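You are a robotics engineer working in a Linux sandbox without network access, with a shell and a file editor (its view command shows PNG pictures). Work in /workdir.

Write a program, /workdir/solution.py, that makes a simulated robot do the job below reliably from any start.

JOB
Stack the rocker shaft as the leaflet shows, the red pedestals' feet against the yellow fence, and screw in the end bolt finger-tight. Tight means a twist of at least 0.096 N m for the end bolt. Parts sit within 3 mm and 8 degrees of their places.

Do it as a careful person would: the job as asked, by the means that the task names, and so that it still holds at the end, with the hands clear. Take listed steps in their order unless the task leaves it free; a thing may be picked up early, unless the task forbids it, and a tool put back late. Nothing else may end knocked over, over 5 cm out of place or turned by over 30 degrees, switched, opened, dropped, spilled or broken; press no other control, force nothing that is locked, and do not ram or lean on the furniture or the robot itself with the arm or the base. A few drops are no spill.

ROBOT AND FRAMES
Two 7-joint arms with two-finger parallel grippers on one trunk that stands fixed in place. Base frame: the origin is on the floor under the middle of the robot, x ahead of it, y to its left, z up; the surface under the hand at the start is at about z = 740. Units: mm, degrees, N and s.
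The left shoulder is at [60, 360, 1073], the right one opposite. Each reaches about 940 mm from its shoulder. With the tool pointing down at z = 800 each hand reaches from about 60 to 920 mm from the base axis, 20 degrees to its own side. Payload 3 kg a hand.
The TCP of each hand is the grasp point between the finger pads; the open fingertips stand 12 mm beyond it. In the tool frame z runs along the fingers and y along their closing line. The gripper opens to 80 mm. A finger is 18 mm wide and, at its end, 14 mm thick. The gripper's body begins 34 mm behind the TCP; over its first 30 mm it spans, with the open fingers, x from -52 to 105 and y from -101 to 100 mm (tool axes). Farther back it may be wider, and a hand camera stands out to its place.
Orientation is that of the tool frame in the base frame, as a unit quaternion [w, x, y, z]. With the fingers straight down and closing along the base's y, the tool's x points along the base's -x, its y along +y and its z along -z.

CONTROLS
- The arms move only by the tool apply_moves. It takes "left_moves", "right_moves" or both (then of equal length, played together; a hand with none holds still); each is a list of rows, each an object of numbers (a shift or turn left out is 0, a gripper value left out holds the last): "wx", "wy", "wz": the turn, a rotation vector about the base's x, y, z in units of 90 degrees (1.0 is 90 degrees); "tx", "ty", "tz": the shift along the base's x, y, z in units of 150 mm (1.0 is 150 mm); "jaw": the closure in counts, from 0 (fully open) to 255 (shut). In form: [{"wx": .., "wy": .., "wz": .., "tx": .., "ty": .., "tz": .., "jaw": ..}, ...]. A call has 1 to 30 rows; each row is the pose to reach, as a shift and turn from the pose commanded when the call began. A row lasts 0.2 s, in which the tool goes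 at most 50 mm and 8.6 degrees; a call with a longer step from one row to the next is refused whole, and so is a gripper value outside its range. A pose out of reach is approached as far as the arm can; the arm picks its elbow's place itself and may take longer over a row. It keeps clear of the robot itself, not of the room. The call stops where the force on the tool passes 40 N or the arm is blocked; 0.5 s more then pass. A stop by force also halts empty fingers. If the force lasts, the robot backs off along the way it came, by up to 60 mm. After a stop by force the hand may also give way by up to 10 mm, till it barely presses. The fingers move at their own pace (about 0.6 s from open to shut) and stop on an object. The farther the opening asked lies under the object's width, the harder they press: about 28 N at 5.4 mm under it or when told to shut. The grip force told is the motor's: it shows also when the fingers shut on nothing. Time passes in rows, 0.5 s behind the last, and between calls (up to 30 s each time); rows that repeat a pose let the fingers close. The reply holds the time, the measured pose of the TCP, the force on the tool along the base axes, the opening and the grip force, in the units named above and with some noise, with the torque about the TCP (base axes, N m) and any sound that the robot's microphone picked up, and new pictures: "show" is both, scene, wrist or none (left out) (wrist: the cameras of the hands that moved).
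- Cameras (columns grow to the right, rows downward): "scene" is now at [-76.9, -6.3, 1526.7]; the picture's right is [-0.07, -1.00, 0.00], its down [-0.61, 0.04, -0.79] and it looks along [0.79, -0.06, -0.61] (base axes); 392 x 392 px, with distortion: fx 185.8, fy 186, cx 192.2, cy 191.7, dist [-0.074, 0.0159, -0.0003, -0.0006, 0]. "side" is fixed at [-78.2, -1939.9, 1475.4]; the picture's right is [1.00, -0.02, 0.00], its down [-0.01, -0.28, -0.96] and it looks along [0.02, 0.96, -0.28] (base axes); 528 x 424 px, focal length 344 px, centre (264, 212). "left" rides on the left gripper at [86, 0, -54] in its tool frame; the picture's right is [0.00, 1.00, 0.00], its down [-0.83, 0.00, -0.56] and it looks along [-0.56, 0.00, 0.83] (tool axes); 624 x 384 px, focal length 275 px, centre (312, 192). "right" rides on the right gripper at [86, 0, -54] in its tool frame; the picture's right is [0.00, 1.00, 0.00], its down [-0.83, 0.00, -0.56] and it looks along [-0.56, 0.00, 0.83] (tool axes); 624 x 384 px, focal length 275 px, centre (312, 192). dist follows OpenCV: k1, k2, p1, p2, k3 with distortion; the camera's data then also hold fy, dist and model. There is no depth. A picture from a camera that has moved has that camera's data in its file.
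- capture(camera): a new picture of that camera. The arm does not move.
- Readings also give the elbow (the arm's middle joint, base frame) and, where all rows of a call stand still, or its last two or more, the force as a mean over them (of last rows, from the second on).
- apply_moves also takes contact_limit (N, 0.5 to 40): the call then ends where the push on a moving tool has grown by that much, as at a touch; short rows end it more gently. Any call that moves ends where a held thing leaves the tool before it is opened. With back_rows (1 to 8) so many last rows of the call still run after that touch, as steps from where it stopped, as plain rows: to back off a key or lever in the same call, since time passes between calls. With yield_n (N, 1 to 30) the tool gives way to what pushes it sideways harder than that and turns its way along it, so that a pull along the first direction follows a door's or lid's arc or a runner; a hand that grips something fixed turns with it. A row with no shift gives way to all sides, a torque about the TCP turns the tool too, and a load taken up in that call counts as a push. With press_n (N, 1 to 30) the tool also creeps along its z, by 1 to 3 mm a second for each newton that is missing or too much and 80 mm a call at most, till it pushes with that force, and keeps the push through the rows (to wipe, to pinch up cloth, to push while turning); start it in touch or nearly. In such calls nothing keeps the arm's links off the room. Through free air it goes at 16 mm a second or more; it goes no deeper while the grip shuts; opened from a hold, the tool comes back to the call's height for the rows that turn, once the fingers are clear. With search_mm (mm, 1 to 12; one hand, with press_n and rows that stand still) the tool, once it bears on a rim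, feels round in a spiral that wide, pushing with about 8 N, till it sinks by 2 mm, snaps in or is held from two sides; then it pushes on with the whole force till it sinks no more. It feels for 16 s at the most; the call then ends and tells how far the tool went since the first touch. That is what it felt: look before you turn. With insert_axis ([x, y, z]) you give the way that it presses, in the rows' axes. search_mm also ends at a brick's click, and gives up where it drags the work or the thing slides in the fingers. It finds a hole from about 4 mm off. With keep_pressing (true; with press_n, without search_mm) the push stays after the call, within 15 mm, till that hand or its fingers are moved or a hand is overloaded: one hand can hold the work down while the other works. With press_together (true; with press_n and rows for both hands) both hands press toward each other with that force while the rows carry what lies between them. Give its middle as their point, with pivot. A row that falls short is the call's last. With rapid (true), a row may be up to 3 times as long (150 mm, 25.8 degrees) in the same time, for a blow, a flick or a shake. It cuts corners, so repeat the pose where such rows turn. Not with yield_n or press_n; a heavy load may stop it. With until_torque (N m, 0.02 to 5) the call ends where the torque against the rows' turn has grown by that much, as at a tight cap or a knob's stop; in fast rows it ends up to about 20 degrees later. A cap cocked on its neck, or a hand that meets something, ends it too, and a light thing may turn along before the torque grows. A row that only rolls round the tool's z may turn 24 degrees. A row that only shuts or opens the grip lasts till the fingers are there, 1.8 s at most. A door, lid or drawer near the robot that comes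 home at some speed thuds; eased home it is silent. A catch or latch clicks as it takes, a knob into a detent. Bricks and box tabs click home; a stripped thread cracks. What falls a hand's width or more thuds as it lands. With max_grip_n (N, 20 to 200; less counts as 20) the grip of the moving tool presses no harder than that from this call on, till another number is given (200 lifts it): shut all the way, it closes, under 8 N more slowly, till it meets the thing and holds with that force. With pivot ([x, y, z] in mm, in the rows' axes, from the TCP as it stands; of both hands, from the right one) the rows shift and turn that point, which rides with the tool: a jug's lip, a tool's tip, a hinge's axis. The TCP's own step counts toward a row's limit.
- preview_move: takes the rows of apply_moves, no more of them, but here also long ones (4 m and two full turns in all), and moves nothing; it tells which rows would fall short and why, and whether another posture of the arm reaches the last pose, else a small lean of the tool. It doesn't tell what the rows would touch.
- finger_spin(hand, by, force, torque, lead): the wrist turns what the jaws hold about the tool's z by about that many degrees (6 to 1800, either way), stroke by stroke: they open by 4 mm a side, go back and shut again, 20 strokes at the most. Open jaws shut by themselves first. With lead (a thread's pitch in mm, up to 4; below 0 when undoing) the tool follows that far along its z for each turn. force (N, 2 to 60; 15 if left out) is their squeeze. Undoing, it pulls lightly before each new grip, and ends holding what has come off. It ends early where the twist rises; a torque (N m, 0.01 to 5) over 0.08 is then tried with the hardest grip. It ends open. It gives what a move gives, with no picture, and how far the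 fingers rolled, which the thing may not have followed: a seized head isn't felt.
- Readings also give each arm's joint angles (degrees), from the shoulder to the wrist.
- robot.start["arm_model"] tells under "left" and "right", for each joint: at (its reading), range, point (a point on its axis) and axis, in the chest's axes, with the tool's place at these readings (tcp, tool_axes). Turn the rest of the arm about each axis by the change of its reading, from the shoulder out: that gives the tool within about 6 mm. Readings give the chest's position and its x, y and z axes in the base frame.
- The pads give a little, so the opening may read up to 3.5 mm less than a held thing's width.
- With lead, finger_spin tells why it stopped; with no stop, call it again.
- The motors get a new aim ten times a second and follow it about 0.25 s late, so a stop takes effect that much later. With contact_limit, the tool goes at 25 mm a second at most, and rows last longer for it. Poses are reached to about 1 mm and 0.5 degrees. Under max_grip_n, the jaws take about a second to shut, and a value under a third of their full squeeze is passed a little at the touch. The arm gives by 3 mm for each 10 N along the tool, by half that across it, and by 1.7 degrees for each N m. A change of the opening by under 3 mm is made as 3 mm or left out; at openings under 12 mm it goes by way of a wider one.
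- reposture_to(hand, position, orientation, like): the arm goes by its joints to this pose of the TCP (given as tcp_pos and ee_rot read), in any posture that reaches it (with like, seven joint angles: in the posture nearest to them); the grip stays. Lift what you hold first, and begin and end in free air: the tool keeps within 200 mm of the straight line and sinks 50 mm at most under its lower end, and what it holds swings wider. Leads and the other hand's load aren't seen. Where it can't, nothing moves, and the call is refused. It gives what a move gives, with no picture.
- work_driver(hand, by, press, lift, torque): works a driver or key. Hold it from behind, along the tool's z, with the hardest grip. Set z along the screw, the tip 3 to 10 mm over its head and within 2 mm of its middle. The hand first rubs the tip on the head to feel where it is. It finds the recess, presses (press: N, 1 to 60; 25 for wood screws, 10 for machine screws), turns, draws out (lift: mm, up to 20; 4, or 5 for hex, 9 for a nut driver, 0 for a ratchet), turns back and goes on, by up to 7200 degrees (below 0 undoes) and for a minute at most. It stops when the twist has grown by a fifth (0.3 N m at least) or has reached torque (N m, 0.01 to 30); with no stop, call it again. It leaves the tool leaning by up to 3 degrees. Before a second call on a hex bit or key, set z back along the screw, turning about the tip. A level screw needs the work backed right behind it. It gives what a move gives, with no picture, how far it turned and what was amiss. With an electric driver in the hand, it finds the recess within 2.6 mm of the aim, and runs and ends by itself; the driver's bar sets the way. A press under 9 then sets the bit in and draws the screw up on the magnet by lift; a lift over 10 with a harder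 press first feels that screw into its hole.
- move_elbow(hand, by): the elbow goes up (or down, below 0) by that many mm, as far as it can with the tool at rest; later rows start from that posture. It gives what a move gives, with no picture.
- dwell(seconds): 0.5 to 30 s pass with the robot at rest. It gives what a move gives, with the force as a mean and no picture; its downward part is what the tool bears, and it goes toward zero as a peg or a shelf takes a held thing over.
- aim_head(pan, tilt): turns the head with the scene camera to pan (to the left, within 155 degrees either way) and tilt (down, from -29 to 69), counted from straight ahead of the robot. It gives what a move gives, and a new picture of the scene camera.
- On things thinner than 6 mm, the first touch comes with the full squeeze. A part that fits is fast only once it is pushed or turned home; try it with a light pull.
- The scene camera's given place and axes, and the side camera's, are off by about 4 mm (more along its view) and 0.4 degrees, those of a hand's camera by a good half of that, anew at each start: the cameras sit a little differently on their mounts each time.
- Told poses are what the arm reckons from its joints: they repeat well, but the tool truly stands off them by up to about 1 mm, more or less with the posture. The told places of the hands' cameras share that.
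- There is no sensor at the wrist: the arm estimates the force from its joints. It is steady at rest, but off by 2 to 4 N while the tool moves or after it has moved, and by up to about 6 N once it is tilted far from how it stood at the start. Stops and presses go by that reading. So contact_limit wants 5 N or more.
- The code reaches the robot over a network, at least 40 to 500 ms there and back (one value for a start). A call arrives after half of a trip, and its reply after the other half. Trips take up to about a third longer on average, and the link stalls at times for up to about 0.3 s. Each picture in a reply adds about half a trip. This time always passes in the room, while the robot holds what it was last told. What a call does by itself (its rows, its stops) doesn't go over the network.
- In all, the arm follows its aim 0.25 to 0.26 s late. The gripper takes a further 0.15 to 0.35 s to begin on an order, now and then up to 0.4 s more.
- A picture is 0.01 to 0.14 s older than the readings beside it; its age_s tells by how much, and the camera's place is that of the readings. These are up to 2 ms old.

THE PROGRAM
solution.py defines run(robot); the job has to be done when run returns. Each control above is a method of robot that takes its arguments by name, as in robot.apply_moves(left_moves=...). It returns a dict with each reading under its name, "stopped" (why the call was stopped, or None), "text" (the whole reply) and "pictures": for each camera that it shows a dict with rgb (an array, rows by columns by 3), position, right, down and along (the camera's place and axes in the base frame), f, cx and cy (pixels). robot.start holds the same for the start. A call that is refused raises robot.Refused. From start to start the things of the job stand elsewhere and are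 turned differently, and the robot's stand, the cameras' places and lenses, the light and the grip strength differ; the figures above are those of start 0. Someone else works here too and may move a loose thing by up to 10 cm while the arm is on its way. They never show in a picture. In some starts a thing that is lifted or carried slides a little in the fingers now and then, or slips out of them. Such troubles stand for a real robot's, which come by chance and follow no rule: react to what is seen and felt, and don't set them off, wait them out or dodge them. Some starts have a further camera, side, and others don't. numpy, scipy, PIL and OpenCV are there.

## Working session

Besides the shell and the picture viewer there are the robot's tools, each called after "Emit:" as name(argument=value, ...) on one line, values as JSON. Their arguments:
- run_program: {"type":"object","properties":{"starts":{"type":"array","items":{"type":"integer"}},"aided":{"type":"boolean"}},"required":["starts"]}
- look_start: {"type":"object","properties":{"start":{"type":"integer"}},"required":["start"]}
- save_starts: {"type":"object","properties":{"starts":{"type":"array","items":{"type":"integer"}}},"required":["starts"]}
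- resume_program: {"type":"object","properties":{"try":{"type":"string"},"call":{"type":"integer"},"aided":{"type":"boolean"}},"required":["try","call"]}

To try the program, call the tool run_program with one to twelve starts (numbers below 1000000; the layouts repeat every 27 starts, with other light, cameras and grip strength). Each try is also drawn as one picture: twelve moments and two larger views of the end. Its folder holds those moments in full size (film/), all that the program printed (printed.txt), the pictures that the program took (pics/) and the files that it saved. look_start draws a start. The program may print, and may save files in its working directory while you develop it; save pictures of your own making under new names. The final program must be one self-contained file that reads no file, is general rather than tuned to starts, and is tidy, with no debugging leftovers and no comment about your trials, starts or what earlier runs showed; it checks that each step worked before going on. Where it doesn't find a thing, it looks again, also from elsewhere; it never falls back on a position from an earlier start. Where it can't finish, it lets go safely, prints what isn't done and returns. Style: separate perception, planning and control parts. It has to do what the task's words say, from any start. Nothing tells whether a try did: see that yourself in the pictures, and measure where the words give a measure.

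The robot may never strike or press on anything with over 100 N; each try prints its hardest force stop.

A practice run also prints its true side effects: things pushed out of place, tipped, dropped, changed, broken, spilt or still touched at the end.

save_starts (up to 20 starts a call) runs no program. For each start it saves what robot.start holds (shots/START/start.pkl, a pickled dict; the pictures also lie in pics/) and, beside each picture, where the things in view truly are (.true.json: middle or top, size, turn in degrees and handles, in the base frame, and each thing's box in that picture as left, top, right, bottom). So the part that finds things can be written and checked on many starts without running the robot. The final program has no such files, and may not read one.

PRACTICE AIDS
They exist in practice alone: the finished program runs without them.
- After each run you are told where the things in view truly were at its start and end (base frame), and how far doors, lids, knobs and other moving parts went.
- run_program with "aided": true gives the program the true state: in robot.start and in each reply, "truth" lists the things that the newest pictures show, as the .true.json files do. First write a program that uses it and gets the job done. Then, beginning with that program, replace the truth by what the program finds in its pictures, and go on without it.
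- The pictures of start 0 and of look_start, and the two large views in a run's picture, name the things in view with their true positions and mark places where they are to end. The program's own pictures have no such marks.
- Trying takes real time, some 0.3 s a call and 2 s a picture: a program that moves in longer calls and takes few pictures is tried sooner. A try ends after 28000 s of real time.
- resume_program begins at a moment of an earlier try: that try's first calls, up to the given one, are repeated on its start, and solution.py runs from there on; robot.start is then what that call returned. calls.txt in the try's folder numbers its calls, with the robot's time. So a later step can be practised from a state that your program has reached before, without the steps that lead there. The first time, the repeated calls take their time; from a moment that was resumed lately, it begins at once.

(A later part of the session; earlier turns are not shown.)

```bash
cd /workdir; cat src/d_fit.py src/e_find.py
```

```text
# ======================================================================================================
# Perception: the exact pose of one thing
# ======================================================================================================


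def hidden(kind, points, eye):
    """Which points the thing itself covers, all in the thing's frame."""
    rays = (eye - points) / np.linalg.norm(eye - points, axis=1, keepdims=True)
    spots = points[:, None] + np.array([0.3, 1.5, 3, 5, 8, 12, 17])[:, None] * rays[:, None]
    covered = np.zeros(spots.shape[:2], bool)
    for hull, (_, bottom, top) in zip(kind.hulls, kind.slabs):
        inside = (spots[..., :2] @ hull[:, :2].T + hull[:, 2]).max(-1) < -0.3
        covered |= inside & (spots[..., 2] > bottom - 0.01) & (spots[..., 2] < top + 0.01)
    return covered.any(1)


def visible_edges(thing, eye):
    """Points on the edges that a camera at `eye` sees of the thing, and their tangents, in the thing's frame."""
    eye = (eye - thing.place) @ thing.axes
    kind, pieces = thing.kind, []
    for (points, tangents), (outline, bottom, top) in zip(kind.rims, kind.slabs):
        facing = np.cross(eye - points, tangents)[:, 2] > 0
        for z, open_to_eye in ((top, eye[2] > top), (bottom, eye[2] < bottom)):
            shown = facing | open_to_eye
            pieces.append((points[shown] + (z - top) * UP, tangents[shown]))
        sides = np.roll(outline, -1, 0) - outline
        unit_sides = sides / np.linalg.norm(sides, axis=1, keepdims=True)
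        facing = (eye[0] - outline[:, 0]) * sides[:, 1] > (eye[1] - outline[:, 1]) * sides[:, 0]
        sharp = (unit_sides * np.roll(unit_sides, 1, 0)).sum(1) < 0.55
        for corner in outline[(facing != np.roll(facing, 1)) | facing & sharp]:
            if (top - bottom) * np.linalg.norm(eye[:2] - corner) > 3 * abs(eye[2]):
                heights = np.arange(bottom + 1.5, top - 1, max(2.5, (top - bottom) / 30))
                pieces.append((np.r_[corner, 0] + heights[:, None] * UP, np.tile(UP, (len(heights), 1))))
    if kind.bore:
        pieces.append(along_outline(circle(kind.bore), kind.slabs[0][2 if eye[2] > 0 else 1], 2.5))
    for start, end, radius in kind.rods:
        start, axis = np.array(start, float), np.subtract(end, start)
        across = np.cross(axis, eye - start)
        shares = np.linspace(0.15, 0.85, max(3, int(np.linalg.norm(axis) / 2)))[:, None]
        for side in (-radius, radius):
            pieces.append((start + shares * axis + side * across / np.linalg.norm(across),
                           np.tile(axis / np.linalg.norm(axis), (len(shares), 1))))
    points, tangents = joined(*pieces)
    shown = ~hidden(kind, points, eye)
    return points[shown], tangents[shown]


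def match_thing(views, guess, shifts, yaws=(0,), spins=(0,)):
    """Of these changes to the guessed pose, the one whose edges lie best on those of the pictures."""
    best = (-np.inf, guess)
    for yaw, spin in product(yaws, spins):
        thing, score = replace(guess, yaw=guess.yaw + yaw, spin=guess.spin + spin), 0
        for view in views:
            points, tangents = visible_edges(thing, view.eye)
            normals = normals_of(*(view.project(thing.world(p)) for p in (points, points + 0.1 * tangents)))
            pixels = view.project(thing.world(points) + shifts[:, None])
            doubled = np.c_[normals[:, 0] ** 2 - normals[:, 1] ** 2, 2 * normals[:, 0] * normals[:, 1]]
            score = score + sum(view.lookup(image, pixels) * share for image, share in zip(view.grain, doubled.T)).mean(1)
        if score.max() > best[0]:
            best = (score.max(), replace(thing, place=thing.place + shifts[score.argmax()]))
    return best[1], best[0] / len(views)


def colour_share(views, thing):
    """How much of the thing has its colour in these pictures."""
    points = thing.middle + 0.85 * (thing.world(thing.kind.cloud) - thing.middle)
    shown, clear = np.sum([[view.lookup(image, view.project(points)).sum() for image in (view.colour(thing.kind.colour) * view.clear, view.clear)]
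                           for view in views], 0)
    return shown / max(clear, 1)


def fit_thing(views, guess, spread):
    """Fine pose of a thing; `spread` tells how far x, y, z, yaw and spin may stray."""
    edges = [visible_edges(guess, view.eye) for view in views]

    def posed(change):
        return replace(guess, place=guess.place + change[:3], yaw=guess.yaw + change[3], spin=guess.spin + change[4])

    def model(change):
        thing = posed(change)
        return [(view.project(thing.world(points)), view.project(thing.world(points + 0.1 * tangents)))
                for view, (points, tangents) in zip(views, edges)]

    return posed(fit_edges([view.contrast for view in views], model, np.zeros(5), np.array(spread, float), (3, 1.5, 1.5), 0.08,
                           usable=lambda k, pixels: views[k].lookup(views[k].clear, pixels)))

# ======================================================================================================
# Perception: finding the stand and the things on the table
# ======================================================================================================

CHANCE = 0.2  # a wrong pose finds about this score somewhere
DARK = -0.32  # the lightness, against the table's, that parts black from silver
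# For each thing that is searched for, in that order, the height at which the map shows it best.
SHOWS_BEST = {PEDESTAL: 18, RACK: 12, SPRING: 15, BLACK_ROCKER: 12, BANJO: 9, RING: 4, BOLT: 14, WASHER: 4}
MAP_CORNER, MAP_SHAPE, MAP_CELL = np.array([315.0, -660.0]), (470, 880), 1.5


def find_stand(views):
    """The stand to within a few mm, by its yellow fence and its grey plate; None if the views don't show it."""
    fence = grid([32, 37], span(18, 9), np.arange(45, FENCE_TOP, 20))
    inner, outer = (along_outline(PLATE * scale, PLATE_TOP, 16)[0] for scale in (0.92, 1.08))
    colours = [(view.colour("yellow"), view.colour("grey")) for view in views]

    def scores(places, yaw):
        def seen(view, image, points):
            return view.lookup(image, view.project(places[:, None] + points @ rot_z(yaw).T)).mean(1)
        return np.mean([seen(view, yellow, fence) + seen(view, grey, inner) - seen(view, grey, outer)
                        for view, (yellow, grey) in zip(views, colours)], 0)

    places = grid(np.arange(450, 920, 5), span(350, 5), [TABLE])
    places = places[scores(places, 0).argmax()] + grid(span(24, 2), span(24, 2), [0])
    yaws = span(30, 3)
    table = np.array([scores(places, yaw) for yaw in yaws])
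    turn, place = np.unravel_index(table.argmax(), table.shape)
    return Thing(STAND, places[place], yaws[turn]) if table.max() > 0.4 else None


def find_shaft_end(views, stand):
    """The middle of the shaft's end face, from close views; None if they don't show it."""
    guess = Thing(SHAFT_END, stand.place + SHAFT_TOP * UP)
    guess, score = match_thing(views, guess, grid(span(8, 0.5), span(8, 0.5), span(3, 1)))
    return fit_thing(views, guess, (3, 3, 3, 0.01, 0.01)).place if score > 0.4 else None


def settle_stand(views, rough, shaft_end):
    """The stand under this end of its shaft, with its exact turn."""
    stand, _ = match_thing(views, replace(rough, place=np.r_[shaft_end[:2], TABLE]), np.zeros((1, 3)), span(5, 1))
    return replace(stand, yaw=fit_thing(views, stand, (1, 1, 1, 3, 0.01)).yaw)


def map_cells(places):
    return (np.asarray(places)[..., :2] - MAP_CORNER) / MAP_CELL


def paint(mask, outline, value=1):
    cv2.fillPoly(mask, [np.round(outline[:, ::-1] * 8).astype(np.int32)], value, shift=3)


def footprint(kind):
    """Outlines that together cover what a thing hides of the table."""
    boxes = [rectangle(min(a[0], b[0]), max(a[0], b[0]), a[1] - r, a[1] + r) for a, b, r in kind.rods if a[2] == b[2]]
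    return [outline for outline, _, _ in kind.slabs] + boxes


def grown(mask, reach):
    return cv2.distanceTransform((mask == 0).astype(np.uint8), cv2.DIST_L2, 5) <= reach / MAP_CELL


class TableMap:
    """Several views laid onto level planes, in which they agree only on what truly is at that height."""

    def __init__(self, views, stand, stacked):
        self.views, self.stand = views, stand
        self.blind = [view.finger_mask(2) for view in views]
        tall = (prism(FENCE * 1.08, 0, FENCE_TOP + 3), prism(circle(SHAFT_RADIUS + 2), 0, SHAFT_TOP + 3),
                prism(rectangle(-16, 30, -40, 30), COLLAR_TOP, COLLAR_TOP + stacked) * bool(stacked))
        for (view, blind), corners in product(zip(views, self.blind), tall):
            view.fill(blind, view.project(stand.world(corners)))

    def layers(self, image_of, z):
        """For each view its image as it lies on the plane at height z; nan where the view shows nothing."""
        layers = []
        for view, blind in zip(self.views, self.blind):
            places = np.c_[view.eye[:2] + rectangle(-30, 30, -30, 30), np.full(4, z)]
            warp = cv2.getPerspectiveTransform(map_cells(places)[:, ::-1].astype(np.float32), view.project(places).astype(np.float32))
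            image = np.where(blind, np.nan, image_of(view)).astype(np.float32)
            layers.append(cv2.warpPerspective(image, warp, MAP_SHAPE[::-1], borderValue=np.nan,
                                              flags=cv2.INTER_LINEAR | cv2.WARP_INVERSE_MAP))
        return np.sort(layers, 0)

    def agreed(self, image_of, z, share):
        """The value that this share of the views, of those that see the place, stays under."""
        layers = self.layers(image_of, z)
        rank = np.maximum(np.isfinite(layers).sum(0, keepdims=True) - 1, 0) * share
        low, high = (np.take_along_axis(layers, step(rank).astype(int), 0)[0] for step in (np.floor, np.ceil))
        return np.nan_to_num((low + high) / 2)

    def colour(self, name, z):
        solid = self.agreed(lambda view: view.colour("any"), z, 0.1)
        return solid if name == "any" else np.minimum(solid, self.agreed(lambda view: view.colour(name), z, 0.7))

    def best_views(self, place, count=4):
        """The nearest views that have a clear sight of this place."""
        spots = place + grid(span(20, 10), span(20, 10), [10])

        def cost(pair):
            view, blind = pair
            return np.linalg.norm(view.eye - place) + 1000 * np.mean(~view.lookup(blind == 0, view.project(spots)))
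        pairs = sorted(zip(self.views, self.blind), key=cost)
        return [view for view, _ in pairs[:count] if cost((view, _)) < cost(pairs[0]) + 300]

    def sample(self, image_of, points):
        """For each view that sees most of these points, the median of its image there."""
        values = []
        for view, blind in zip(self.views, self.blind):
            pixels = view.project(points)
            seen = view.lookup(blind == 0, pixels)
            if seen.mean() > 0.6:
                values.append(np.median(view.lookup(image_of(view), pixels)[seen]))
        return np.array(values or [0.0])


def template(kind, yaw):
    """Weights that sum up a colour map over the thing, less the same over a band round it."""
    reach = int((max(np.linalg.norm(outline, axis=1).max() for outline in footprint(kind)) + 9) / MAP_CELL)
    body, bore = (np.zeros((2 * reach + 1,) * 2, np.uint8) for _ in range(2))
    for outline in footprint(kind):
        paint(body, outline @ rot_z(yaw)[:2, :2].T / MAP_CELL + reach)
    if kind.bore:
        paint(bore, circle(kind.bore - 1) / MAP_CELL + reach)
    inside = ~grown(1 - body, 1.6) & (bore == 0) | (body > 0) & (bore == 0) & kind.round
    band = grown(body, 7) & ~grown(body, 1.6)
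    return (inside / inside.sum() - band / band.sum()).astype(np.float32)


def search(image, kind, z, least):
    """The places in a colour map where a thing of this kind may lie, and how well it stands out there; best first."""
    yaws = [0] if kind.round or kind is BOLT else np.arange(0, 180, 2) if kind is RACK else np.arange(0, 360, 6)
    templates = [template(kind, yaw) for yaw in yaws]
    reach, found = len(templates[0]), []
    _, _, boxes, _ = cv2.connectedComponentsWithStats(grown(image > 0.4, 5).astype(np.uint8))
    for left, top, width, height, area in boxes[1:]:
        if area < 0.5 * np.sum(templates[0] > 0):
            continue
        corner = np.maximum([top - reach // 2, left - reach // 2], 0)
        patch = image[corner[0]:top + height + reach // 2, corner[1]:left + width + reach // 2]
        scores = np.array([cv2.filter2D(patch, -1, weights, borderType=cv2.BORDER_CONSTANT) for weights in templates])
        best = scores.max(0)
        for row, column in np.argwhere((best == cv2.dilate(best, np.ones((9, 9)))) & (best > least)):
            place = np.r_[MAP_CORNER + MAP_CELL * (corner + [row, column]), z]
            found.append((Thing(kind, place, wrap(yaws[scores[:, row, column].argmax()])), best[row, column]))
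    return sorted(found, key=lambda trial: -trial[1])


def covered_by(thing):
    mask = np.zeros(MAP_SHAPE, np.uint8)
    for outline in footprint(thing.kind) if thing.upright else [None]:
        corners = map_cells(thing.world(thing.kind.corners if outline is None else prism(outline, 0, 0)))
        paint(mask, corners[ConvexHull(corners).vertices])
    return mask > 0


def find_surroundings(table_map):
    """The part of the map that is not table top, and points along the feet of the leaflets."""
    solid = (table_map.colour("any", TABLE) > 0.5) & ~grown(covered_by(table_map.stand), 25)
    unseen = np.isnan(table_map.layers(lambda view: view.light, TABLE)[0]) & ~grown(covered_by(table_map.stand), 25)
    large = cv2.morphologyEx(cv2.medianBlur((solid | unseen).astype(np.uint8), 5), cv2.MORPH_OPEN, np.ones((61, 61)),
                             borderType=cv2.BORDER_REPLICATE)
    first = int(map_cells(table_map.stand.place)[0])
    behind = (large * solid)[first:]
    feet = [(first + behind[:, column].argmax(), column) for column in range(0, MAP_SHAPE[1], 3)
            if behind[:, column].any() and not behind[:40, column].any()]
    return large > 0, MAP_CORNER + MAP_CELL * np.reshape(feet, (-1, 2))


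def confirm(views, rough):
    """The pose that the edges in these views give to a roughly placed thing, and how well edges and colour agree."""
    kind = rough.kind
    turns = span(3, 1.5) if kind is RACK else span(12, 6) if not rough.upright else \
        [0] if kind.round else span(24, 12) if kind is BOLT else span(12, 6)
    thing, _ = match_thing(views, rough, grid(span(9, 1.5), span(9, 1.5), [0]), turns)
    thing, score = match_thing(views, thing, grid(span(1, 0.5), span(1, 0.5), [0]), np.array(turns) / 4,
                               span(7, 7) if thing.leaning else [0])
    return thing, score * ramp(colour_share(views, thing), 0.2, 0.45)


def likeliest(views, trials):
    """These poses of one thing with their scores, in order: one that explains more edges counts for more."""
    def weight(thing, score):
        return (score - CHANCE) * np.sqrt(sum(len(visible_edges(thing, view.eye)[0]) for view in views))
    return sorted(trials, key=lambda trial: -weight(*trial))


def any_pose(views, kind, spot):
    """The best of all the poses in which a thing may lie on about this spot."""
    shifts = grid(span(14, 2), span(14, 2), [0])
    trials = [match_thing(views[:2], resting(kind, spot, yaw, *fall), shifts) for fall in ((0, 0), *kind.falls)
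              for yaw in range(-180, 180, 360 if kind.round and not fall[0] else 15)]
    return likeliest(views, [confirm(views, thing) for thing, _ in likeliest(views[:2], trials)[:5]])[0]


class Finder:
    """Explains the table map thing by thing."""

    def __init__(self, table_map, surroundings, refuted):
        self.map, self.refuted = table_map, refuted
        behind = int(map_cells(table_map.stand.place)[0] + 60 / MAP_CELL)
        border = grown(surroundings, 40)
        border[behind:] = grown(np.maximum.accumulate(surroundings[behind:]), 6)
        border = np.pad(border[:-35, 35:-35], ((0, 35), (35, 35)), constant_values=True)
        self.floors = {TABLE: ~(border | grown(covered_by(table_map.stand), 1.5))}
        self.things = []

    def keep_best(self, trials, count, least):
        kept = []
        for thing, score in sorted(trials, key=lambda trial: -trial[1]):
            if len(kept) < count and score > least and self.floors[thing.floor][covered_by(thing)].mean() > 0.55:
                thing.score = score
                kept.append(thing)
                for free in self.floors.values():
                    free &= ~grown(covered_by(thing), 2)
        self.things += kept
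        return kept

    def blots(self, kind, shape, least, most):
        """Places where the colour of this kind stands out in that shape, each with its contrast and the best views of it."""
        found = []
        for floor, free in self.floors.items():
            image = self.map.colour(kind.colour if floor == TABLE else kind.colour.replace("any", "grey"), floor + SHOWS_BEST[kind])
            found += search(image * free, shape, floor, least)[:most]
        return [(rough, contrast, self.map.best_views(rough.place)) for rough, contrast in found]

    def collect(self, kind, count):
        """Keep up to `count` things of this kind that leave no doubt."""
        blots = self.blots(kind, kind, 0.25 if kind.round else 0.4, 3 * count + 3) if count > 0 else []
        return self.keep_best([confirm(views, rough) for rough, _, views in blots], count, kind.sure)

    def collect_fallen(self, kind, count):
        """The same for things that may have fallen over, so that any blot of their colour is worth a try."""
        trials = []
        for rough, contrast, views in self.blots(kind, SPRING, 0.15, count + 2 + len(self.refuted)) if count > 0 else ():
            thing, score = any_pose(views, kind, rough.place)
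            if score > kind.sure or all(np.linalg.norm(thing.spot - spot) > 20 for spot in self.refuted):
                trials.append((thing, score + contrast / 2))
        return self.keep_best(trials, count, 0.35)

    def top(self, channel, thing, radius):
        """What each view shows in this channel on a circle round the bore."""
        points = thing.middle + np.c_[circle(radius), np.full(24, thing.kind.height / 2)]
        return self.map.sample(lambda view: getattr(view, channel), points)

    def collect_from_pegs(self, rack):
        self.floors[TABLE + RACK_TOP] = grown(covered_by(rack), 14)
        for place in rack.world(PEGS):
            views, shifts = self.map.best_views(place), grid(span(3, 0.5), span(3, 0.5), [0])
            peg = Thing(RING, place)
            duller = np.median(self.top("warm", peg, 20)) - np.median(self.top("warm", peg, 10)) > 0.06
            thing, score = match_thing(views, Thing(WASHER if duller else RING, place), shifts)
            thing.score = score
            if score > thing.kind.sure:
                self.things.append(thing)
            self.floors[TABLE + RACK_TOP] &= ~grown(covered_by(peg), 3 + 5 * (thing in self.things))  # a bare peg looks like a ring

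    def tell_rockers_apart(self, rockers, blacks, silvers):
        """Glare can make a black rocker look pale, so each counts as dark as its darkest view.  One on its side tells little."""
        shades = [(self.top("light", rocker, 9.8).min() - DARK) * (0.05 if rocker.tilt == 90 else 1) for rocker in rockers]
        for rank, index in enumerate(np.argsort(shades)):
            black = rank < blacks if len(rockers) == blacks + silvers and abs(shades[index]) < 0.15 else shades[index] < 0
            rockers[index].kind = BLACK_ROCKER if black else SILVER_ROCKER


def find_things(table_map, surroundings, wanted, refuted=()):
    """The rack, and of each kind as many parts as the list `wanted` holds, if the map shows so many.

    Near the `refuted` spots a faint likeness doesn't count."""
    finder = Finder(table_map, surroundings, refuted)
    finder.collect(PEDESTAL, wanted.count(PEDESTAL))  # first, as their red is near to the rack's brown
    for rack in finder.collect(RACK, 1) or finder.collect_fallen(RACK, 1):
        finder.collect_from_pegs(rack)
    shapes = [BLACK_ROCKER if kind is SILVER_ROCKER else kind for kind in wanted]
    for collect, kind in product((finder.collect, finder.collect_fallen), SHOWS_BEST):
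        collect(kind, shapes.count(kind) - sum(thing.kind is kind for thing in finder.things))
    rockers = [thing for thing in finder.things if thing.kind is BLACK_ROCKER]
    finder.tell_rockers_apart(rockers, wanted.count(BLACK_ROCKER), wanted.count(SILVER_ROCKER))
    return finder.things
```

```bash
cd /workdir; cat src/e_look.py src/f_reach.py src/h_arm.py
```

```text
# ======================================================================================================
# Perception: close looks at a part on the table, in the hand and on the shaft
# ======================================================================================================

SEEN = 0.3  # under this score, close views don't show a thing


def table_spots(surroundings):
    """Places on the table top, well away from its edges."""
    beyond = np.pad(surroundings[10:], ((10, 0), (0, 0)), constant_values=True)  # the map begins at about the near edge
    cells = np.argwhere(~grown(beyond, 75)[::10, ::10]) * 10
    return np.c_[MAP_CORNER + MAP_CELL * cells, np.full(len(cells), TABLE)]


def on_table(views, thing):
    """The exact pose of a thing that should lie about there; None if it doesn't."""
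    kind = thing.kind
    trials = [confirm(views, thing)]
    if trials[0][1] < kind.sure + 0.1 or not thing.upright or kind is BOLT:
        trials.append(any_pose(views, kind, thing.spot))
    elif kind.slabs is BLACK_ROCKER.slabs:  # upside down it looks much the same
        trials.append(confirm(views, resting(kind, trials[0][0].spot, trials[0][0].yaw + 180, *kind.falls[0])))
    found, score = likeliest(views, trials)[0]
    if kind is BOLT and found.upright:
        found.yaw = thing.yaw + wrap(6 * (found.yaw - thing.yaw)) / 6
    found = fit_thing(views, found, (2, 2, 0.01, 4, 6 if found.leaning else 0.001))
    if found.on_its_head:
        found.yaw = thing.yaw
    if kind.round and not found.upright and abs(wrap(found.yaw - thing.yaw)) > 90:  # on its side, its ends are alike
        found = resting(kind, found.spot, found.yaw + 180, found.tilt)
    return found if score > (SEEN if abs(found.tilt - thing.tilt) < 25 else min(kind.sure, 0.42) - 0.05) else None


def in_hand(gripped, view, expected):
    """The pose of a held part, by how its edges have moved since the picture of the grip; None if they aren't found."""
    points, tangents = visible_edges(expected, gripped.eye)
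    normals = normals_of(*(gripped.project(expected.world(p)) for p in (points, points + 0.1 * tangents)))
    band, doubled = span(4, 1)[:, None, None] * normals, (normals[:, 0] ** 2 - normals[:, 1] ** 2, 2 * normals.prod(1))
    centre = expected.middle
    doubt = 0.07 if expected.kind.round else 0.02  # a change of the light can make a ring seem to have moved

    def posed(change):
        thing = replace(expected, yaw=expected.yaw + change[3], tilt=expected.tilt + change[4])
        return replace(thing, place=thing.place + centre - thing.middle + change[:3])

    def profiles(picture, change):
        pixels = (picture.project(posed(change).world(points)) + band).astype(np.float32)
        strength = sum(cv2.remap(image.astype(np.float32), pixels, None, cv2.INTER_LINEAR) * share
                       for image, share in zip(picture.grain, doubled))
        return unit((strength - strength.mean(0)).ravel())

    def cost(change):
        return doubt * np.log1p(np.sum((change / [1, 0.7, 2, 4, 5]) ** 2)) - before @ profiles(view, change)

    before = profiles(gripped, np.zeros(5))
    rough = min(grid([-2, 0, 2], [0], np.arange(-8, 3), span(6, 6), span(20, 4)), key=cost)
    simplex = rough + np.r_[np.zeros((1, 5)), np.diag([0.6, 0.4, 0.6, 2, 2])]
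    best = minimize(cost, rough, method="Nelder-Mead", options=dict(initial_simplex=simplex, xatol=0.05, fatol=0.001))
    return posed(best.x) if -best.fun > 0.8 * SEEN else None


def on_shaft(view, target):
    """The height and turn of a part on the shaft; None if it isn't seen."""
    yaws = [0] if target.kind.round else np.arange(-75, 52, 3)
    found, score = match_thing([view], target, grid(span(1, 1), span(1, 1), np.arange(-2, 12)), yaws)
    return fit_thing([view], found, (0.7, 0.7, 2, 4, 0.01)) if score > SEEN else None

# ======================================================================================================
# Planning: what an arm reaches and what it would touch
# ======================================================================================================

SIDE = {"left": 1, "right": -1}
# Boxes in the right tool's frame that hold the gripper's body, its rounded ends, its plug, its camera with
# the bracket, and the handle on the wrist.  The left hand is its mirror image.
BODY_BOXES = np.array([((-22, 22), (-85, 85), (-108, -34)), ((-9, 9), (-89, 89), (-95, -47)),
                       ((-52, -22), (-17, 17), (-78, -38)), ((77, 106), (-14, 14), (-76, -44)),
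                       ((22, 85), (-8, 8), (-108, -66)), ((-38, 38), (-90, 0), (-146, -106))], float)
BODY_ROUNDING = np.array([0, 13, 0, 0, 0, 0])     # by which each box grows all round
FINGER_GAP, BODY_GAP, ARM_GAP = 1.2, 4.0, 6.0  # what each should keep from anything
WRIST_HEIGHT, WRIST_OFFSET, ARM_LENGTH = 212.0, 88.0, 716.0
OTHER_ARM = 340.0  # from the middle plane to an arm that is parked
AMPLE = 30.0       # more room than this isn't counted


class ArmModel:
    """The kinematics of one arm.  Like the robot, it follows a path with the least change of its joints."""

    def __init__(self, start, hand):
        model, chest = start["arm_model"][hand], np.array(start["chest axes"], float).T
        origin = np.array(start["chest position"], float)
        self.hand, self.zero, self.limits = hand, np.array(model["at"]), np.array(model["range"]) + [4, -4]
        self.limits[3, 0] = 34  # the elbow stays bent
        self.points, self.tcp = (np.array(model[name]) @ chest.T + origin for name in ("point", "tcp"))
        self.shoulder = self.points[1]
        self.lines = np.array([unit(chest @ axis) for axis in model["axis"]])
        self.axes = Rotation.from_matrix(chest @ np.array(model["tool_axes"]).T).as_matrix()
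        self.inward = -SIDE[hand] * np.sign(self.lines[5, 1])
        self.forward = np.sign(self.lines[4] @ (self.points[5] - self.points[3]))

    def frames(self, joints):
        turns = Rotation.from_rotvec(self.lines * (joints - self.zero)[:, None], degrees=True).as_matrix()
        turn, shift, points, lines = np.eye(3), np.zeros(3), [], []
        for point, line, own in zip(self.points, self.lines, turns):
            points.append(turn @ point + shift)
            lines.append(turn @ line)
            turn = turn @ own
            shift = points[-1] - turn @ point
        return turn @ self.tcp + shift, turn @ self.axes, np.array(points), np.array(lines)

    def follow(self, joints, pose):
        """The joints with which it arrives at a nearby pose, and spheres that hold the arm there; None if it can't."""
        goal, free = tool_axes(*pose[3:]), np.ones(7)
        for _ in range(14):
            tcp, axes, points, lines = self.frames(joints)
            turn = goal @ axes.T
            miss = np.r_[(pose[:3] - tcp) / 300, (turn - turn.T)[[2, 0, 1], [1, 2, 0]] / 2]
            if np.abs(miss).max() < 0.004:
                return joints, self.spheres(pose, points[5], -self.forward * lines[4], self.inward * lines[5])
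            slopes = np.vstack([np.cross(lines, tcp - points).T / 300, lines.T]) * free
            change = slopes.T @ np.linalg.solve(slopes @ slopes.T + 0.0005 * np.eye(6), miss)
            joints = np.clip(joints + np.degrees(change) / max(1, np.abs(change).max() / 0.4), *self.limits.T)
            free[3:5] = [joints[k] not in self.limits[k] for k in (3, 4)]  # the other joints make up for one at its stop
        return None

    def along(self, joints, stops, about=(0, 0, 0)):
        """The poses of a way through these stops, each with what `follow` tells of it.  It ends where the arm fails."""
        for start, end in zip(stops, stops[1:]):
            for pose in between(start, end, 25, 15, about):
                reached = self.follow(joints, pose)
                yield pose, reached
                if reached is None:
                    return
                joints = reached[0]

    def stretched(self, pose):
        """How much reach it has to spare at a far pose, and spheres that roughly hold the arm there."""
        along = tool_axes(*pose[3:])[:, 2]
        top = pose[:3] - WRIST_HEIGHT * along
        across = unit(np.cross(along, self.shoulder - top))
        wrist = top + WRIST_OFFSET * np.cross(across, along)
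        spheres = self.spheres(pose, wrist, unit(self.shoulder - wrist), -SIDE[self.hand] * across)
        return ARM_LENGTH - np.linalg.norm(self.shoulder - wrist), spheres

    @staticmethod
    def spheres(pose, wrist, back, inward):
        forearm = np.array([(0, 0), (0, 45), (0, 78), (70, 85), (140, 70), (210, 15), (280, 0), (384, 0)]) @ [back, inward]
        flange = tool_point(pose, np.outer([125, 165, 205, 245], -UP))
        return np.vstack([wrist + forearm, flange]), np.array([55, 56, 52, 42, 44, 62, 60, 110, 47, 46, 46, 48])


def mirrored(boxes):
    return np.stack([boxes[:, 0], -boxes[:, 1, ::-1], boxes[:, 2]], 1)


def hand_boxes(hand, opening):
    """Boxes that hold the fingers (the first six) and the rest of the hand, and the gap that each should keep."""
    finger = np.array(FINGER_BOXES, float) + [[0], [opening / 2], [0]]
    boxes = np.vstack([finger, mirrored(finger), BODY_BOXES if hand == "right" else mirrored(BODY_BOXES)])
    return boxes, np.r_[[FINGER_GAP] * 6, BODY_GAP + BODY_ROUNDING]


def hand_depths(hand, pose, opening):
    """How far each box of the hand, with its gap, reaches below the TCP."""
    boxes, gaps = hand_boxes(hand, opening)
    return (boxes * -tool_axes(*pose[3:])[2][:, None]).max(2).sum(1) + gaps


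def bulk(thing):
    return thing.world({RACK: RACK_BULK, STAND: STAND_BULK}.get(thing.kind, thing.kind).cloud)


def leaflet_bulk(feet):
    """Points on the faces of the leaflets, and some way behind them."""
    rises = np.outer(np.arange(0, LEAFLET_HEIGHT + 1, 11), [LEAFLET_LEAN, 0, 1])
    faces = np.c_[feet[::2], np.full(len(feet[::2]), TABLE)][:, None] + rises
    return np.vstack([faces.reshape(-1, 3), *(faces[::2, ::2].reshape(-1, 3) + [depth, 0, 0] for depth in (20, 40, 60))])


def fine_bulk(stand, feet):
    """Points on the fence and on the leaflets behind it, so close together that no corner of the hand fits between them."""
    feet = feet[np.abs(feet[:, 1] - stand.place[1]) < 250]
    faces = np.c_[feet, np.full(len(feet), TABLE)][:, None] + np.outer(np.arange(0, LEAFLET_HEIGHT, 3), [LEAFLET_LEAN, 0, 1])
    fence = [along_outline(FENCE, z, 3)[0] for z in np.arange(PLATE_TOP, FENCE_TOP, 3)]
    return np.vstack([faces.reshape(-1, 3), stand.world(np.vstack(fence))])


class Obstacles:
    """Things as points, with the table and the other arm.  Room is what is left beyond the gaps to be kept."""

    def __init__(self, clouds, table=TABLE, other_arm=OTHER_ARM):
        self.points, self.table, self.other_arm = np.vstack(clouds), table, other_arm
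        self.tree = cKDTree(self.points)

    def hand_room(self, hand, pose, opening):
        axes = tool_axes(*pose[3:])
        boxes, gaps = hand_boxes(hand, opening)
        near = (self.points[self.tree.query_ball_point(pose[:3] - 70 * axes[:, 2], 145)] - pose[:3]) @ axes
        beyond = np.abs(near[:, None] - boxes.mean(2)) - np.ptp(boxes, axis=2) / 2
        distances = np.linalg.norm(np.maximum(beyond, 0), axis=2) + np.minimum(beyond.max(2), 0)
        return min((distances - gaps).min(initial=AMPLE), pose[2] - hand_depths(hand, pose, opening).max() - self.table)

    def arm_room(self, hand, centres, radii):
        distances = np.min([self.tree.query(centres)[0], centres[:, 2] - self.table, SIDE[hand] * centres[:, 1] + self.other_arm], 0)
        room = (distances - radii).min() - ARM_GAP
        return min(room, 2.5 * room)  # the arm can't be squeezed past anything, as the hand can

    def distance(self, points):
        return self.tree.query(points)[0].min()

    def let_slide(self, points, shift):
        """Whether a thing with these points can slide so far."""
        return min(self.distance(points + share * shift) for share in np.linspace(0.05, 1, 20)) > min(3, self.distance(points) - 1)

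    def trace(self, model, joints, stops, opening, load=None, least=-0.01, about=(0, 0, 0)):
        """The joints at the end of a way through these poses and the least room on it; None if that is under `least`.

        `load` holds points of a carried thing in the tool frame."""
        room = AMPLE
        for pose, reached in model.along(joints, stops, about):
            if reached is None:
                return None
            joints, spheres = reached
            room = min(room, self.arm_room(model.hand, *spheres), self.hand_room(model.hand, pose, opening))
            if load is not None:
                room = min(room, self.distance(tool_point(pose, load)) - BODY_GAP)
            if room < least:
                return None
        return joints, room

# ======================================================================================================
# Control: one arm
# ======================================================================================================

FREE_STEP, CARRY_STEP, TURN_STEP = 45.0, 30.0, 8.0  # per row of a call


class Arm:
    """Moves one hand through poses and keeps track of its readings."""

    def __init__(self, robot, hand):
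        self.robot, self.hand = robot, hand
        self.reply = robot.start
        self.mount_error = np.zeros(6)
        self.pose = np.zeros(6)
        self.take_measured_pose()

    def reading(self, name):
        return np.array(self.reply[f"{self.hand}_{name}"], float)

    @property
    def opening(self):
        return float(self.reading("grip_width"))

    @property
    def joints(self):
        return self.reading("joint angles")

    def measured(self):
        axes = Rotation.from_quat(np.roll(self.reading("ee_rot"), -1)).as_matrix()
        yaw = self.pose[3] + wrap(np.degrees(np.arctan2(-axes[0, 1], axes[1, 1])) - self.pose[3])
        pitch, roll = np.degrees([np.arctan2(-axes[2, 0], -axes[2, 2]), np.arcsin(axes[2, 1])])
        return np.r_[self.reading("tcp_pos"), yaw, pitch, roll], axes

    def take_measured_pose(self):
        self.pose, self.axes = self.measured()

    def play(self, poses, opening=None, look=False, **options):
        """Run one row for each pose.  Tells whether the hand got to the end."""
        for first in range(0, len(poses), 30):
            chunk, rows = poses[first:first + 30], []
            for pose in chunk:
                turn = Rotation.from_matrix(tool_axes(*pose[3:]) @ self.axes.T).as_rotvec(degrees=True)
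                values = np.r_[(pose[:3] - self.pose[:3]) / 150, turn / 90]
                rows.append(dict(zip(("tx", "ty", "tz", "wx", "wy", "wz"), map(float, values))))
                if opening is not None:
                    rows[-1]["jaw"] = float(np.clip(255 * (1 - opening / 80), 0, 255))
            show = "wrist" if look and first + 30 >= len(poses) else "none"
            self.reply = self.robot.apply_moves(**{self.hand + "_moves": rows}, show=show, **options)
            began = self.pose
            self.pose, self.axes = chunk[-1].copy(), tool_axes(*chunk[-1][3:])
            miss = self.measured()[0] - self.pose
            if self.reply["stopped"] or np.linalg.norm(miss[:3]) > 7 or np.abs(miss[3:]).max() > 4:
                place = self.reading("tcp_pos")
                self.pose = min([began, *chunk], key=lambda pose: np.linalg.norm(pose[:3] - place))
                self.take_measured_pose()
                return False
        return True

    def move(self, *stops, step=FREE_STEP, turn=TURN_STEP, about=(0, 0, 0), rest=0, **options):
        poses = [self.pose]
        for stop in stops:
            poses += between(poses[-1], stop, step, turn, about)
        return self.play(poses[1:] + poses[-1:] * rest, **options)

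    def settle(self, pose, **options):
        """In free air, take out what is left between the measured pose and this one."""
        self.take_measured_pose()
        return self.move(pose, rest=1, **options)

    def set_opening(self, opening, look=False):
        self.play([self.pose], opening, look)
        return self.opening

    def reposture(self, joints):
        """Take the posture that is nearest to these joints, if the robot finds a way to."""
        orientation = np.roll(Rotation.from_matrix(self.axes).as_quat(), 1)
        with suppress(self.robot.Refused):
            self.reply = self.robot.reposture_to(hand=self.hand, position=self.pose[:3].tolist(),
                                                 orientation=orientation.tolist(), like=joints.tolist())
            self.take_measured_pose()

    def spin(self, angle, torque, lead):
        """Screw in what is between the fingers.  Tells why that stopped early, if it did."""
        wrist = self.joints[6]
        self.reply = self.robot.finger_spin(hand=self.hand, by=angle, force=15, torque=torque, lead=lead)
        self.pose = self.pose + [0, 0, 0, SIDE[self.hand] * (self.joints[6] - wrist), 0, 0]
        self.take_measured_pose()
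        return self.reply["stopped"]

    def view(self):
        """The picture of the last reply, or else a new one."""
        if self.hand not in (self.reply.get("pictures") or {}):
            self.play([self.pose], look=True)
        return View(self.reply, self.hand, self.mount_error)
```

```bash
cd /workdir; sed -n 1,290p src/g_plan.py
```

```text
# ======================================================================================================
# Planning: holds
# ======================================================================================================

MIDDLE_YAW = {"left": -72.0, "right": 72.0}  # of what each wrist can turn


@dataclass(frozen=True, eq=False)
class Hold:
    """How a hand meets a part: this point of the part's frame lies at this point of the tool's frame."""
    point: tuple
    at: tuple
    width: float          # of the part between the pads
    turn: float = 180.0   # the hand's yaw less the part's
    pitch: float = 0.0    # the hand's, when the part is upright
    roll: float = 0.0
    opening: float = 80.0
    push: tuple = None    # the way in which it pushes the part, if it can't drag it any other way
    flaw: float = 0.0     # how badly it suits that, in mm of room

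    def pose(self, thing, near_yaw):
        yaw = near_yaw + wrap(thing.yaw + self.turn - near_yaw)
        return hand_pose(thing.world(self.point), (yaw, self.pitch - self.lean(thing), self.roll), self.at)

    def lean(self, thing):
        return np.cos(np.radians(self.turn)) * thing.tilt

    def part(self, kind, pose):
        """The part that a hand at this pose, with the hold's own pitch, has in its fingers."""
        spin = 180 - self.turn
        return Thing(kind, tool_point(pose, self.at) - rot_z(pose[3] - self.turn) @ self.point, pose[3] - 180, 0, spin)

    def as_found(self, thing, pose, width):
        """The hold in which a hand at this pose truly has its part."""
        at = (thing.world(self.point) - pose[:3]) @ tool_axes(*pose[3:])
        return replace(self, at=at, width=width, turn=pose[3] - thing.yaw - thing.spin, pitch=self.pitch - thing.tilt)

    def is_like(self, other, kind):
        """Whether it is as good as the other hold.  The bolt has to lie on the axis about which the wrist spins."""
        if kind is BOLT:
            return np.hypot(*self.at[:2]) < 1.5 and self.at[2] < 13 and abs(self.pitch) < 5
        slid = np.linalg.norm(np.subtract(self.at, other.at))
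        return slid < 4.5 and abs(wrap(self.turn - other.turn)) < 12 and abs(self.pitch - other.pitch) < 15

    def turned(self, thing, turn, pitch, **changes):
        """This hold with the hand at that pitch as the thing lies now."""
        hold = replace(self, turn=turn, **changes)
        return replace(hold, pitch=pitch + hold.lean(thing))


def around(middles, offsets):
    return tuple(middle + offset for offset in offsets for middle in middles)


ANY_TURN = tuple(range(0, 360, 15))
ROCKER_GRIPS = ((Hold((4, -5, 7), (0, 0, 6.5), 68.1), (180, 0)),
                (Hold((0, 0, 7), (0, 0, 6.5), 24.4), around((90, 270), (0, -15, 15))))
# For each kind its grips with the turns that suit them.  The first one takes a part down the shaft.
GRIPS = {
    BLACK_ROCKER: ROCKER_GRIPS,
    SILVER_ROCKER: ROCKER_GRIPS,
    PEDESTAL: ((Hold((25.5, 0, 8.5), (7.5, 0, 9.5), 37.3), (180,)),
               (Hold((22, 0, 9), (0, 0, 6.5), 37.3), (0, 180)),
               (Hold((8.5, 0, 9), (0, 0, 6.5), 42.5), (90, 270))),
    BANJO: ((Hold((0, 0, 5), (0, 0, 8.5), 25.8), around((180, 0), (0, -20, 20, -40, 40))),),
    SPRING: ((Hold((0, 0, 10), (0, 0, 5), 20.2), ANY_TURN),),
    RING: ((Hold((0, 0, 2.5), (0, 0, 5.5), 21.6), ANY_TURN),),
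    WASHER: ((Hold((0, 0, 2), (0, 0, 9), 26.5), ANY_TURN),),
    BOLT: ((Hold((0, 0, 17), (0, 0, 9), 17.5), tuple(range(30, 360, 60))),),
}
CARRY_PITCHES = (0, -12, 10, -24, 20, -35, -44)
PITCH_RANGE = (-43, 26)  # of a hand whose fingers are down on the table
MOST_TURN = 77           # of a part that is picked up there, and let go of a little higher
MOST_FALL = 20.0         # by how much higher
# How a part on the shaft is turned straight: two fingertips push a rocker square, or pinch the banjo's nipple.
ROCKER_SQUARING = Hold((-10.4, -2.5, 7), (0, 0, 10), 34, 193.5, opening=34)
SQUARING = {BLACK_ROCKER: ROCKER_SQUARING, SILVER_ROCKER: ROCKER_SQUARING, BANJO: Hold((-15.5, 0, 7), (0, 0, 12), 0, opening=60)}


def squaring_shifts(kind, turn):
    """The way of the fingertips, which follow the arc of a rocker's foremost end: a straight push would jam on it."""
    end, angle = ((-16, 24, 0), turn + 10) if turn >= 0 else ((-3, -31, 0), turn - 10)
    arc = [(rot_z(share * angle) @ end - end) * (kind is not BANJO) - [4 * share, 0, 0] for share in np.linspace(1, 0, 5)]
    return [arc[0] + [-25, -6, 6], *arc, [-44, -10, 10]]


def shaft_grips(thing):
    """The grips, turns and pitches with which a thing can go straight to its place in the stack."""
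    grip, turns = GRIPS[thing.kind][0]
    if thing.leaning:
        yield grip, 0, -thing.tilt
    elif thing.upright:
        # A slanting hand holds a rocker too near its fingertips to swing round it, and can't spin the bolt.
        for pitch in (0,) if thing.kind in (BLACK_ROCKER, SILVER_ROCKER, BOLT) else (0, -15):
            yield from ((grip, turn, pitch) for turn in (turns if thing.kind.round or thing.kind is BOLT else turns[:1]))


def righting(thing):
    """The next tilt toward upright at which a thing comes to rest, and the nearest to it that one turn of the hand gives."""
    rest = max([0, *(tilt for tilt, spin in thing.kind.falls if abs(spin - thing.spin) < 45 and tilt < thing.tilt - 30)])
    return rest, max(rest, thing.tilt - MOST_TURN + 10 * (rest == 0))


def ways_to_leave(thing):
    """The pairs of such tilts with which a thing may be put down: nearer to upright, or else as it lay."""
    return dict.fromkeys([righting(thing), (thing.tilt, thing.tilt)])


def carry_grips(thing, tilt):
    """The grips, turns and pitches with which a thing can be let go of elsewhere at this tilt."""
    if thing.upright:
        for pitch, (grip, turns) in product(CARRY_PITCHES, GRIPS[thing.kind]):
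            yield from ((grip, turn, pitch) for turn in turns)
        return
    corners = thing.kind.corners
    across = corners @ rot_z(-thing.spin)[:, 1]
    middle = np.mean([corners[np.abs(across - end) < 0.5].mean(0) for end in (across.min(), across.max())], 0)
    grip = Hold(middle + max(0, thing.floor + 7 - thing.world(middle)[2]) * UP @ thing.axes, (0, 0, 6), np.ptp(across) - 1)
    spare = max(0, np.ptp(PITCH_RANGE) - (thing.tilt - tilt))
    for share in (0.5, 0.1, 0.9, 0.3, 0.7) if spare else (0,):
        yield grip, 0, PITCH_RANGE[0] + share * spare
        yield grip, 180, PITCH_RANGE[1] - share * spare


def clear_of_floor(hand, hold, thing):
    """The hold, taken nearer to the fingertips if they would else touch what the thing lies on."""
    pose = hold.pose(thing, 0)
    lift = max(0, min(thing.floor, TABLE + RACK_TOP) + hand_depths(hand, pose, hold.opening)[:6].max() - pose[2])
    return replace(hold, at=hold.at - lift * tool_axes(*pose[3:])[2])


def pressing_points(thing, way):
    """Points of the thing's frame where a fingertip can press on it to drag it that way, the handiest first."""
    if not thing.upright:
        return [(np.r_[thing.middle[:2], thing.world(thing.kind.corners)[:, 2].max()] - thing.place) @ thing.axes]
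    points = []
    for outline, _, top in thing.kind.slabs[-1 if thing.kind is BOLT else 0:]:
        outward = outline - outline.mean(0)
        inset = outline - 4.5 * outward / np.linalg.norm(outward, axis=1, keepdims=True)
        points.append(np.c_[inset, np.full(len(inset), top)])
    points = np.vstack(points)
    best = [np.argmax(thing.world(points) @ rot_z(angle) @ way) for angle in (0, -50, 50)]
    return list(points[list(dict.fromkeys(best))])


def pressing_hold(thing, point, yaw, pitch, roll, opening):
    """The hold in which the lowest corner of the fingers is on that point of the thing."""
    opening = np.clip(opening, 0, 80)
    corners = grid([-8.5, 8.5], [-opening / 2 - 14.5, opening / 2 + 14.5], [11])
    corner = corners[(corners @ tool_axes(yaw, pitch, roll)[2]).argmin()]
    return Hold(point, corner, 0, roll=roll, opening=opening).turned(thing, yaw - thing.yaw, pitch)


def pushing_hold(thing, ways, *values):
    """The hold in which a fingertip's face leans over a spring's rim to push it one of these ways; so it doesn't tip."""
    hold = pressing_hold(thing, None, *values)
    edges = -np.diag(np.sign(hold.at))        # from the lowest corner; each stands square on one of the faces that meet there
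    rising = edges @ tool_axes(*values[:3]).T
    facings = -rising * [1, 1, 0] / (np.hypot(*rising.T[:2])[:, None] + 1e-9)
    flaws = np.linalg.norm(facings[:, None] - ways, axis=2).min(1) + np.maximum(np.abs(rising[:, 2] - 0.65) - 0.22, 0)
    face = flaws.argmin()
    slopes = unit(np.delete(rising[:, 2], face) + 1e-9)
    return replace(hold, point=(thing.kind.height * UP - 10 * facings[face]) @ thing.axes, push=facings[face], flaw=40 * flaws[face],
                   at=hold.at + (4.5 * slopes[::-1] + 0.5 * slopes) @ np.delete(edges, face, 0))


def drag_shifts(hand, hold):
    """By how much a part in this hold may be dragged toward the hand's side, the best first."""
    if hold.push is not None:
        return np.outer([90, 60, 35], hold.push)  # on a long push it would roll off the fingertip
    shifts = [shift for shift in grid([0, -25, -50, -80, 20], [150, 120, 90, 60, 35, 15], [0]) if shift[1] - shift[0] > 30]
    return np.multiply(sorted(shifts, key=lambda shift: 0.6 * shift[0] - shift[1]), [1, SIDE[hand], 0])


# ======================================================================================================
# Planning: actions
# ======================================================================================================

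TRANSIT = TABLE + SHAFT_TOP + 40  # a TCP this high takes the hand and its load over everything
HOVER, NEAR = 90.0, 35.0          # heights over a part from which the hand looks at it
LIFT_OFF = 20.0                   # the height by which it draws back from a part that it has put somewhere
FROM_ABOVE = np.outer([HOVER, NEAR, 22], UP)
POSTURE = np.array([-10.0, 18, 46, 110, -55, 38, -112])  # at the post: the elbow out, so that the wrist can swing low
ABOVE = 9.0                       # the height over the shaft's end from which a part is fed on
MOST_TRIED = 5                    # parts that are thought of moving, to get at one
SQUEEZE = -5.0                    # the room that a slow hand may make do with, if there is no other way


@dataclass
class Action:
    """A hand's visit to a part, to stack it, to carry it off or to drag it off."""
    purpose: str
    hand: str
    thing: Thing
    hold: Hold
    way: list             # from the hand's post to the first stop of the entry
    room: float           # the least on that way
    entry: np.ndarray     # three stops before the part, as shifts from it
    pose: np.ndarray      # at the part
    joints: np.ndarray    # at the part
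    target: Thing = None  # where the part ends, if on the table
    onward: list = None   # from the part to its target


@dataclass
class Threading:
    """The poses that take a held part onto the shaft and down to its seat."""
    target: Thing
    above: np.ndarray
    on: np.ndarray
    swing: list
    release: np.ndarray
    away: np.ndarray


class Planner:
    def __init__(self, models, scene):
        self.models, self.scene = models, scene
        self.postures = {hand: (models[hand].follow(POSTURE, self.post(hand)) or [POSTURE])[0] for hand in HANDS}
        self.joints = dict(self.postures)  # of each arm as it last stood at its post
        self.pressings = {}                # what the slow search for a way to press on a part has found
        self.failed = []                   # poses at a part from which nothing came

    def post(self, hand):
        """Where a hand starts and ends each action: before the shaft's end, its camera looking straight down."""
        stand = self.scene.stand
        return np.r_[stand.world([-75, 0, TRANSIT - TABLE]), stand.yaw - 180 * SIDE[hand], -CAMERA_TILT, 0]

    def obstacles(self, without=None, parts=True):
        scene = self.scene
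        things = [scene.stand, *scene.stack, *(thing for thing in scene.things if parts or thing.kind is RACK)]
        return Obstacles([leaflet_bulk(scene.leaflets), *(bulk(thing) for thing in things if thing is not without)])

    def hands_for(self, thing):
        return sorted(HANDS, key=lambda hand: np.linalg.norm(self.models[hand].shoulder - thing.place))

    # ---- ways ----

    def sidesteps(self, pose):
        """Shifts that may take a hand out from behind the stand, to the side on which its wrist is."""
        side = np.sign(tool_point(pose, -WRIST_HEIGHT * UP)[1] - self.scene.stand.place[1])
        return np.array([[-20, 120, 0], [20, 120, 0], [-60, 120, 0], [0, 70, 0], [-40, 60, 0], [-15, 30, 0]]) * [1, side, 0]

    def ways_up(self, hand, pose):
        """Ways from a pose near the table to the hand's post."""
        inward = unit((self.models[hand].shoulder - pose[:3]) * [1, 1, 0])
        backward = -tool_axes(*pose[3:])[:, 2] * [1, 1, 0]
        hub = np.array([520, 220 * SIDE[hand], TRANSIT, pose[3], 0, 0])
        for shift in (0 * inward, 250 * backward, 70 * inward, 120 * np.array([0, SIDE[hand], 0]), 140 * inward):
            top = at_height(moved(pose, shift), max(TRANSIT, pose[2]))
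            yield [pose, top, self.post(hand)]
            yield [pose, top, hub, self.post(hand)]

    def way_home(self, hand, joints, pose, opening, obstacles):
        """The roomiest way to the post from wherever the hand is, and its room."""
        best = [at_height(pose, max(TRANSIT, pose[2])), self.post(hand)], -AMPLE
        for shift in (0 * UP, NEAR * UP, HOVER * UP, -60 * tool_axes(*pose[3:])[:, 2], *self.sidesteps(pose)):
            first = moved(pose, shift)
            start = obstacles.trace(self.models[hand], joints, [pose, first], opening, least=SQUEEZE)
            for way in self.ways_up(hand, first) if start else ():
                traced = obstacles.trace(self.models[hand], start[0], way, opening, least=best[1] + 2)
                if traced:
                    best = way, min(traced[1], start[1])
                if best[1] > AMPLE / 2:
                    return best
        return best

    def visit(self, purpose, hand, thing, hold, obstacles, least=-0.01, entry=FROM_ABOVE):
        """The action that brings the hand to this hold, or None if there is no way."""
        model, pose = self.models[hand], hold.pose(thing, MIDDLE_YAW[hand])
        stops = [*(moved(pose, shift) for shift in entry), pose]
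        if model.stretched(pose)[0] < -2 or min(obstacles.hand_room(hand, stop, hold.opening) for stop in stops) < least:
            return None
        if any(np.abs(pose - other).max() < 5 for other in self.failed):
            return None
        load = None if purpose == "drag" else (bulk(thing) - pose[:3]) @ tool_axes(*pose[3:])
        for way in self.ways_up(hand, stops[0]):
            above = obstacles.trace(model, self.joints[hand], way[::-1], hold.opening, load, least)
            if above:
                down = obstacles.trace(model, above[0], stops, hold.opening, least=least)
                return down and Action(purpose, hand, thing, hold, way[::-1], above[1], entry, pose, down[0])
        return None

    def room_on(self, hand, joints, stops, opening, without=None):
        """The least room on a way through these poses; far below zero if the arm can't follow it."""
        traced = self.obstacles(without).trace(self.models[hand], joints, stops, opening, least=-AMPLE)
        return traced[1] if traced else -AMPLE

    def gripping(self, purpose, thing, grips, obstacles):
```

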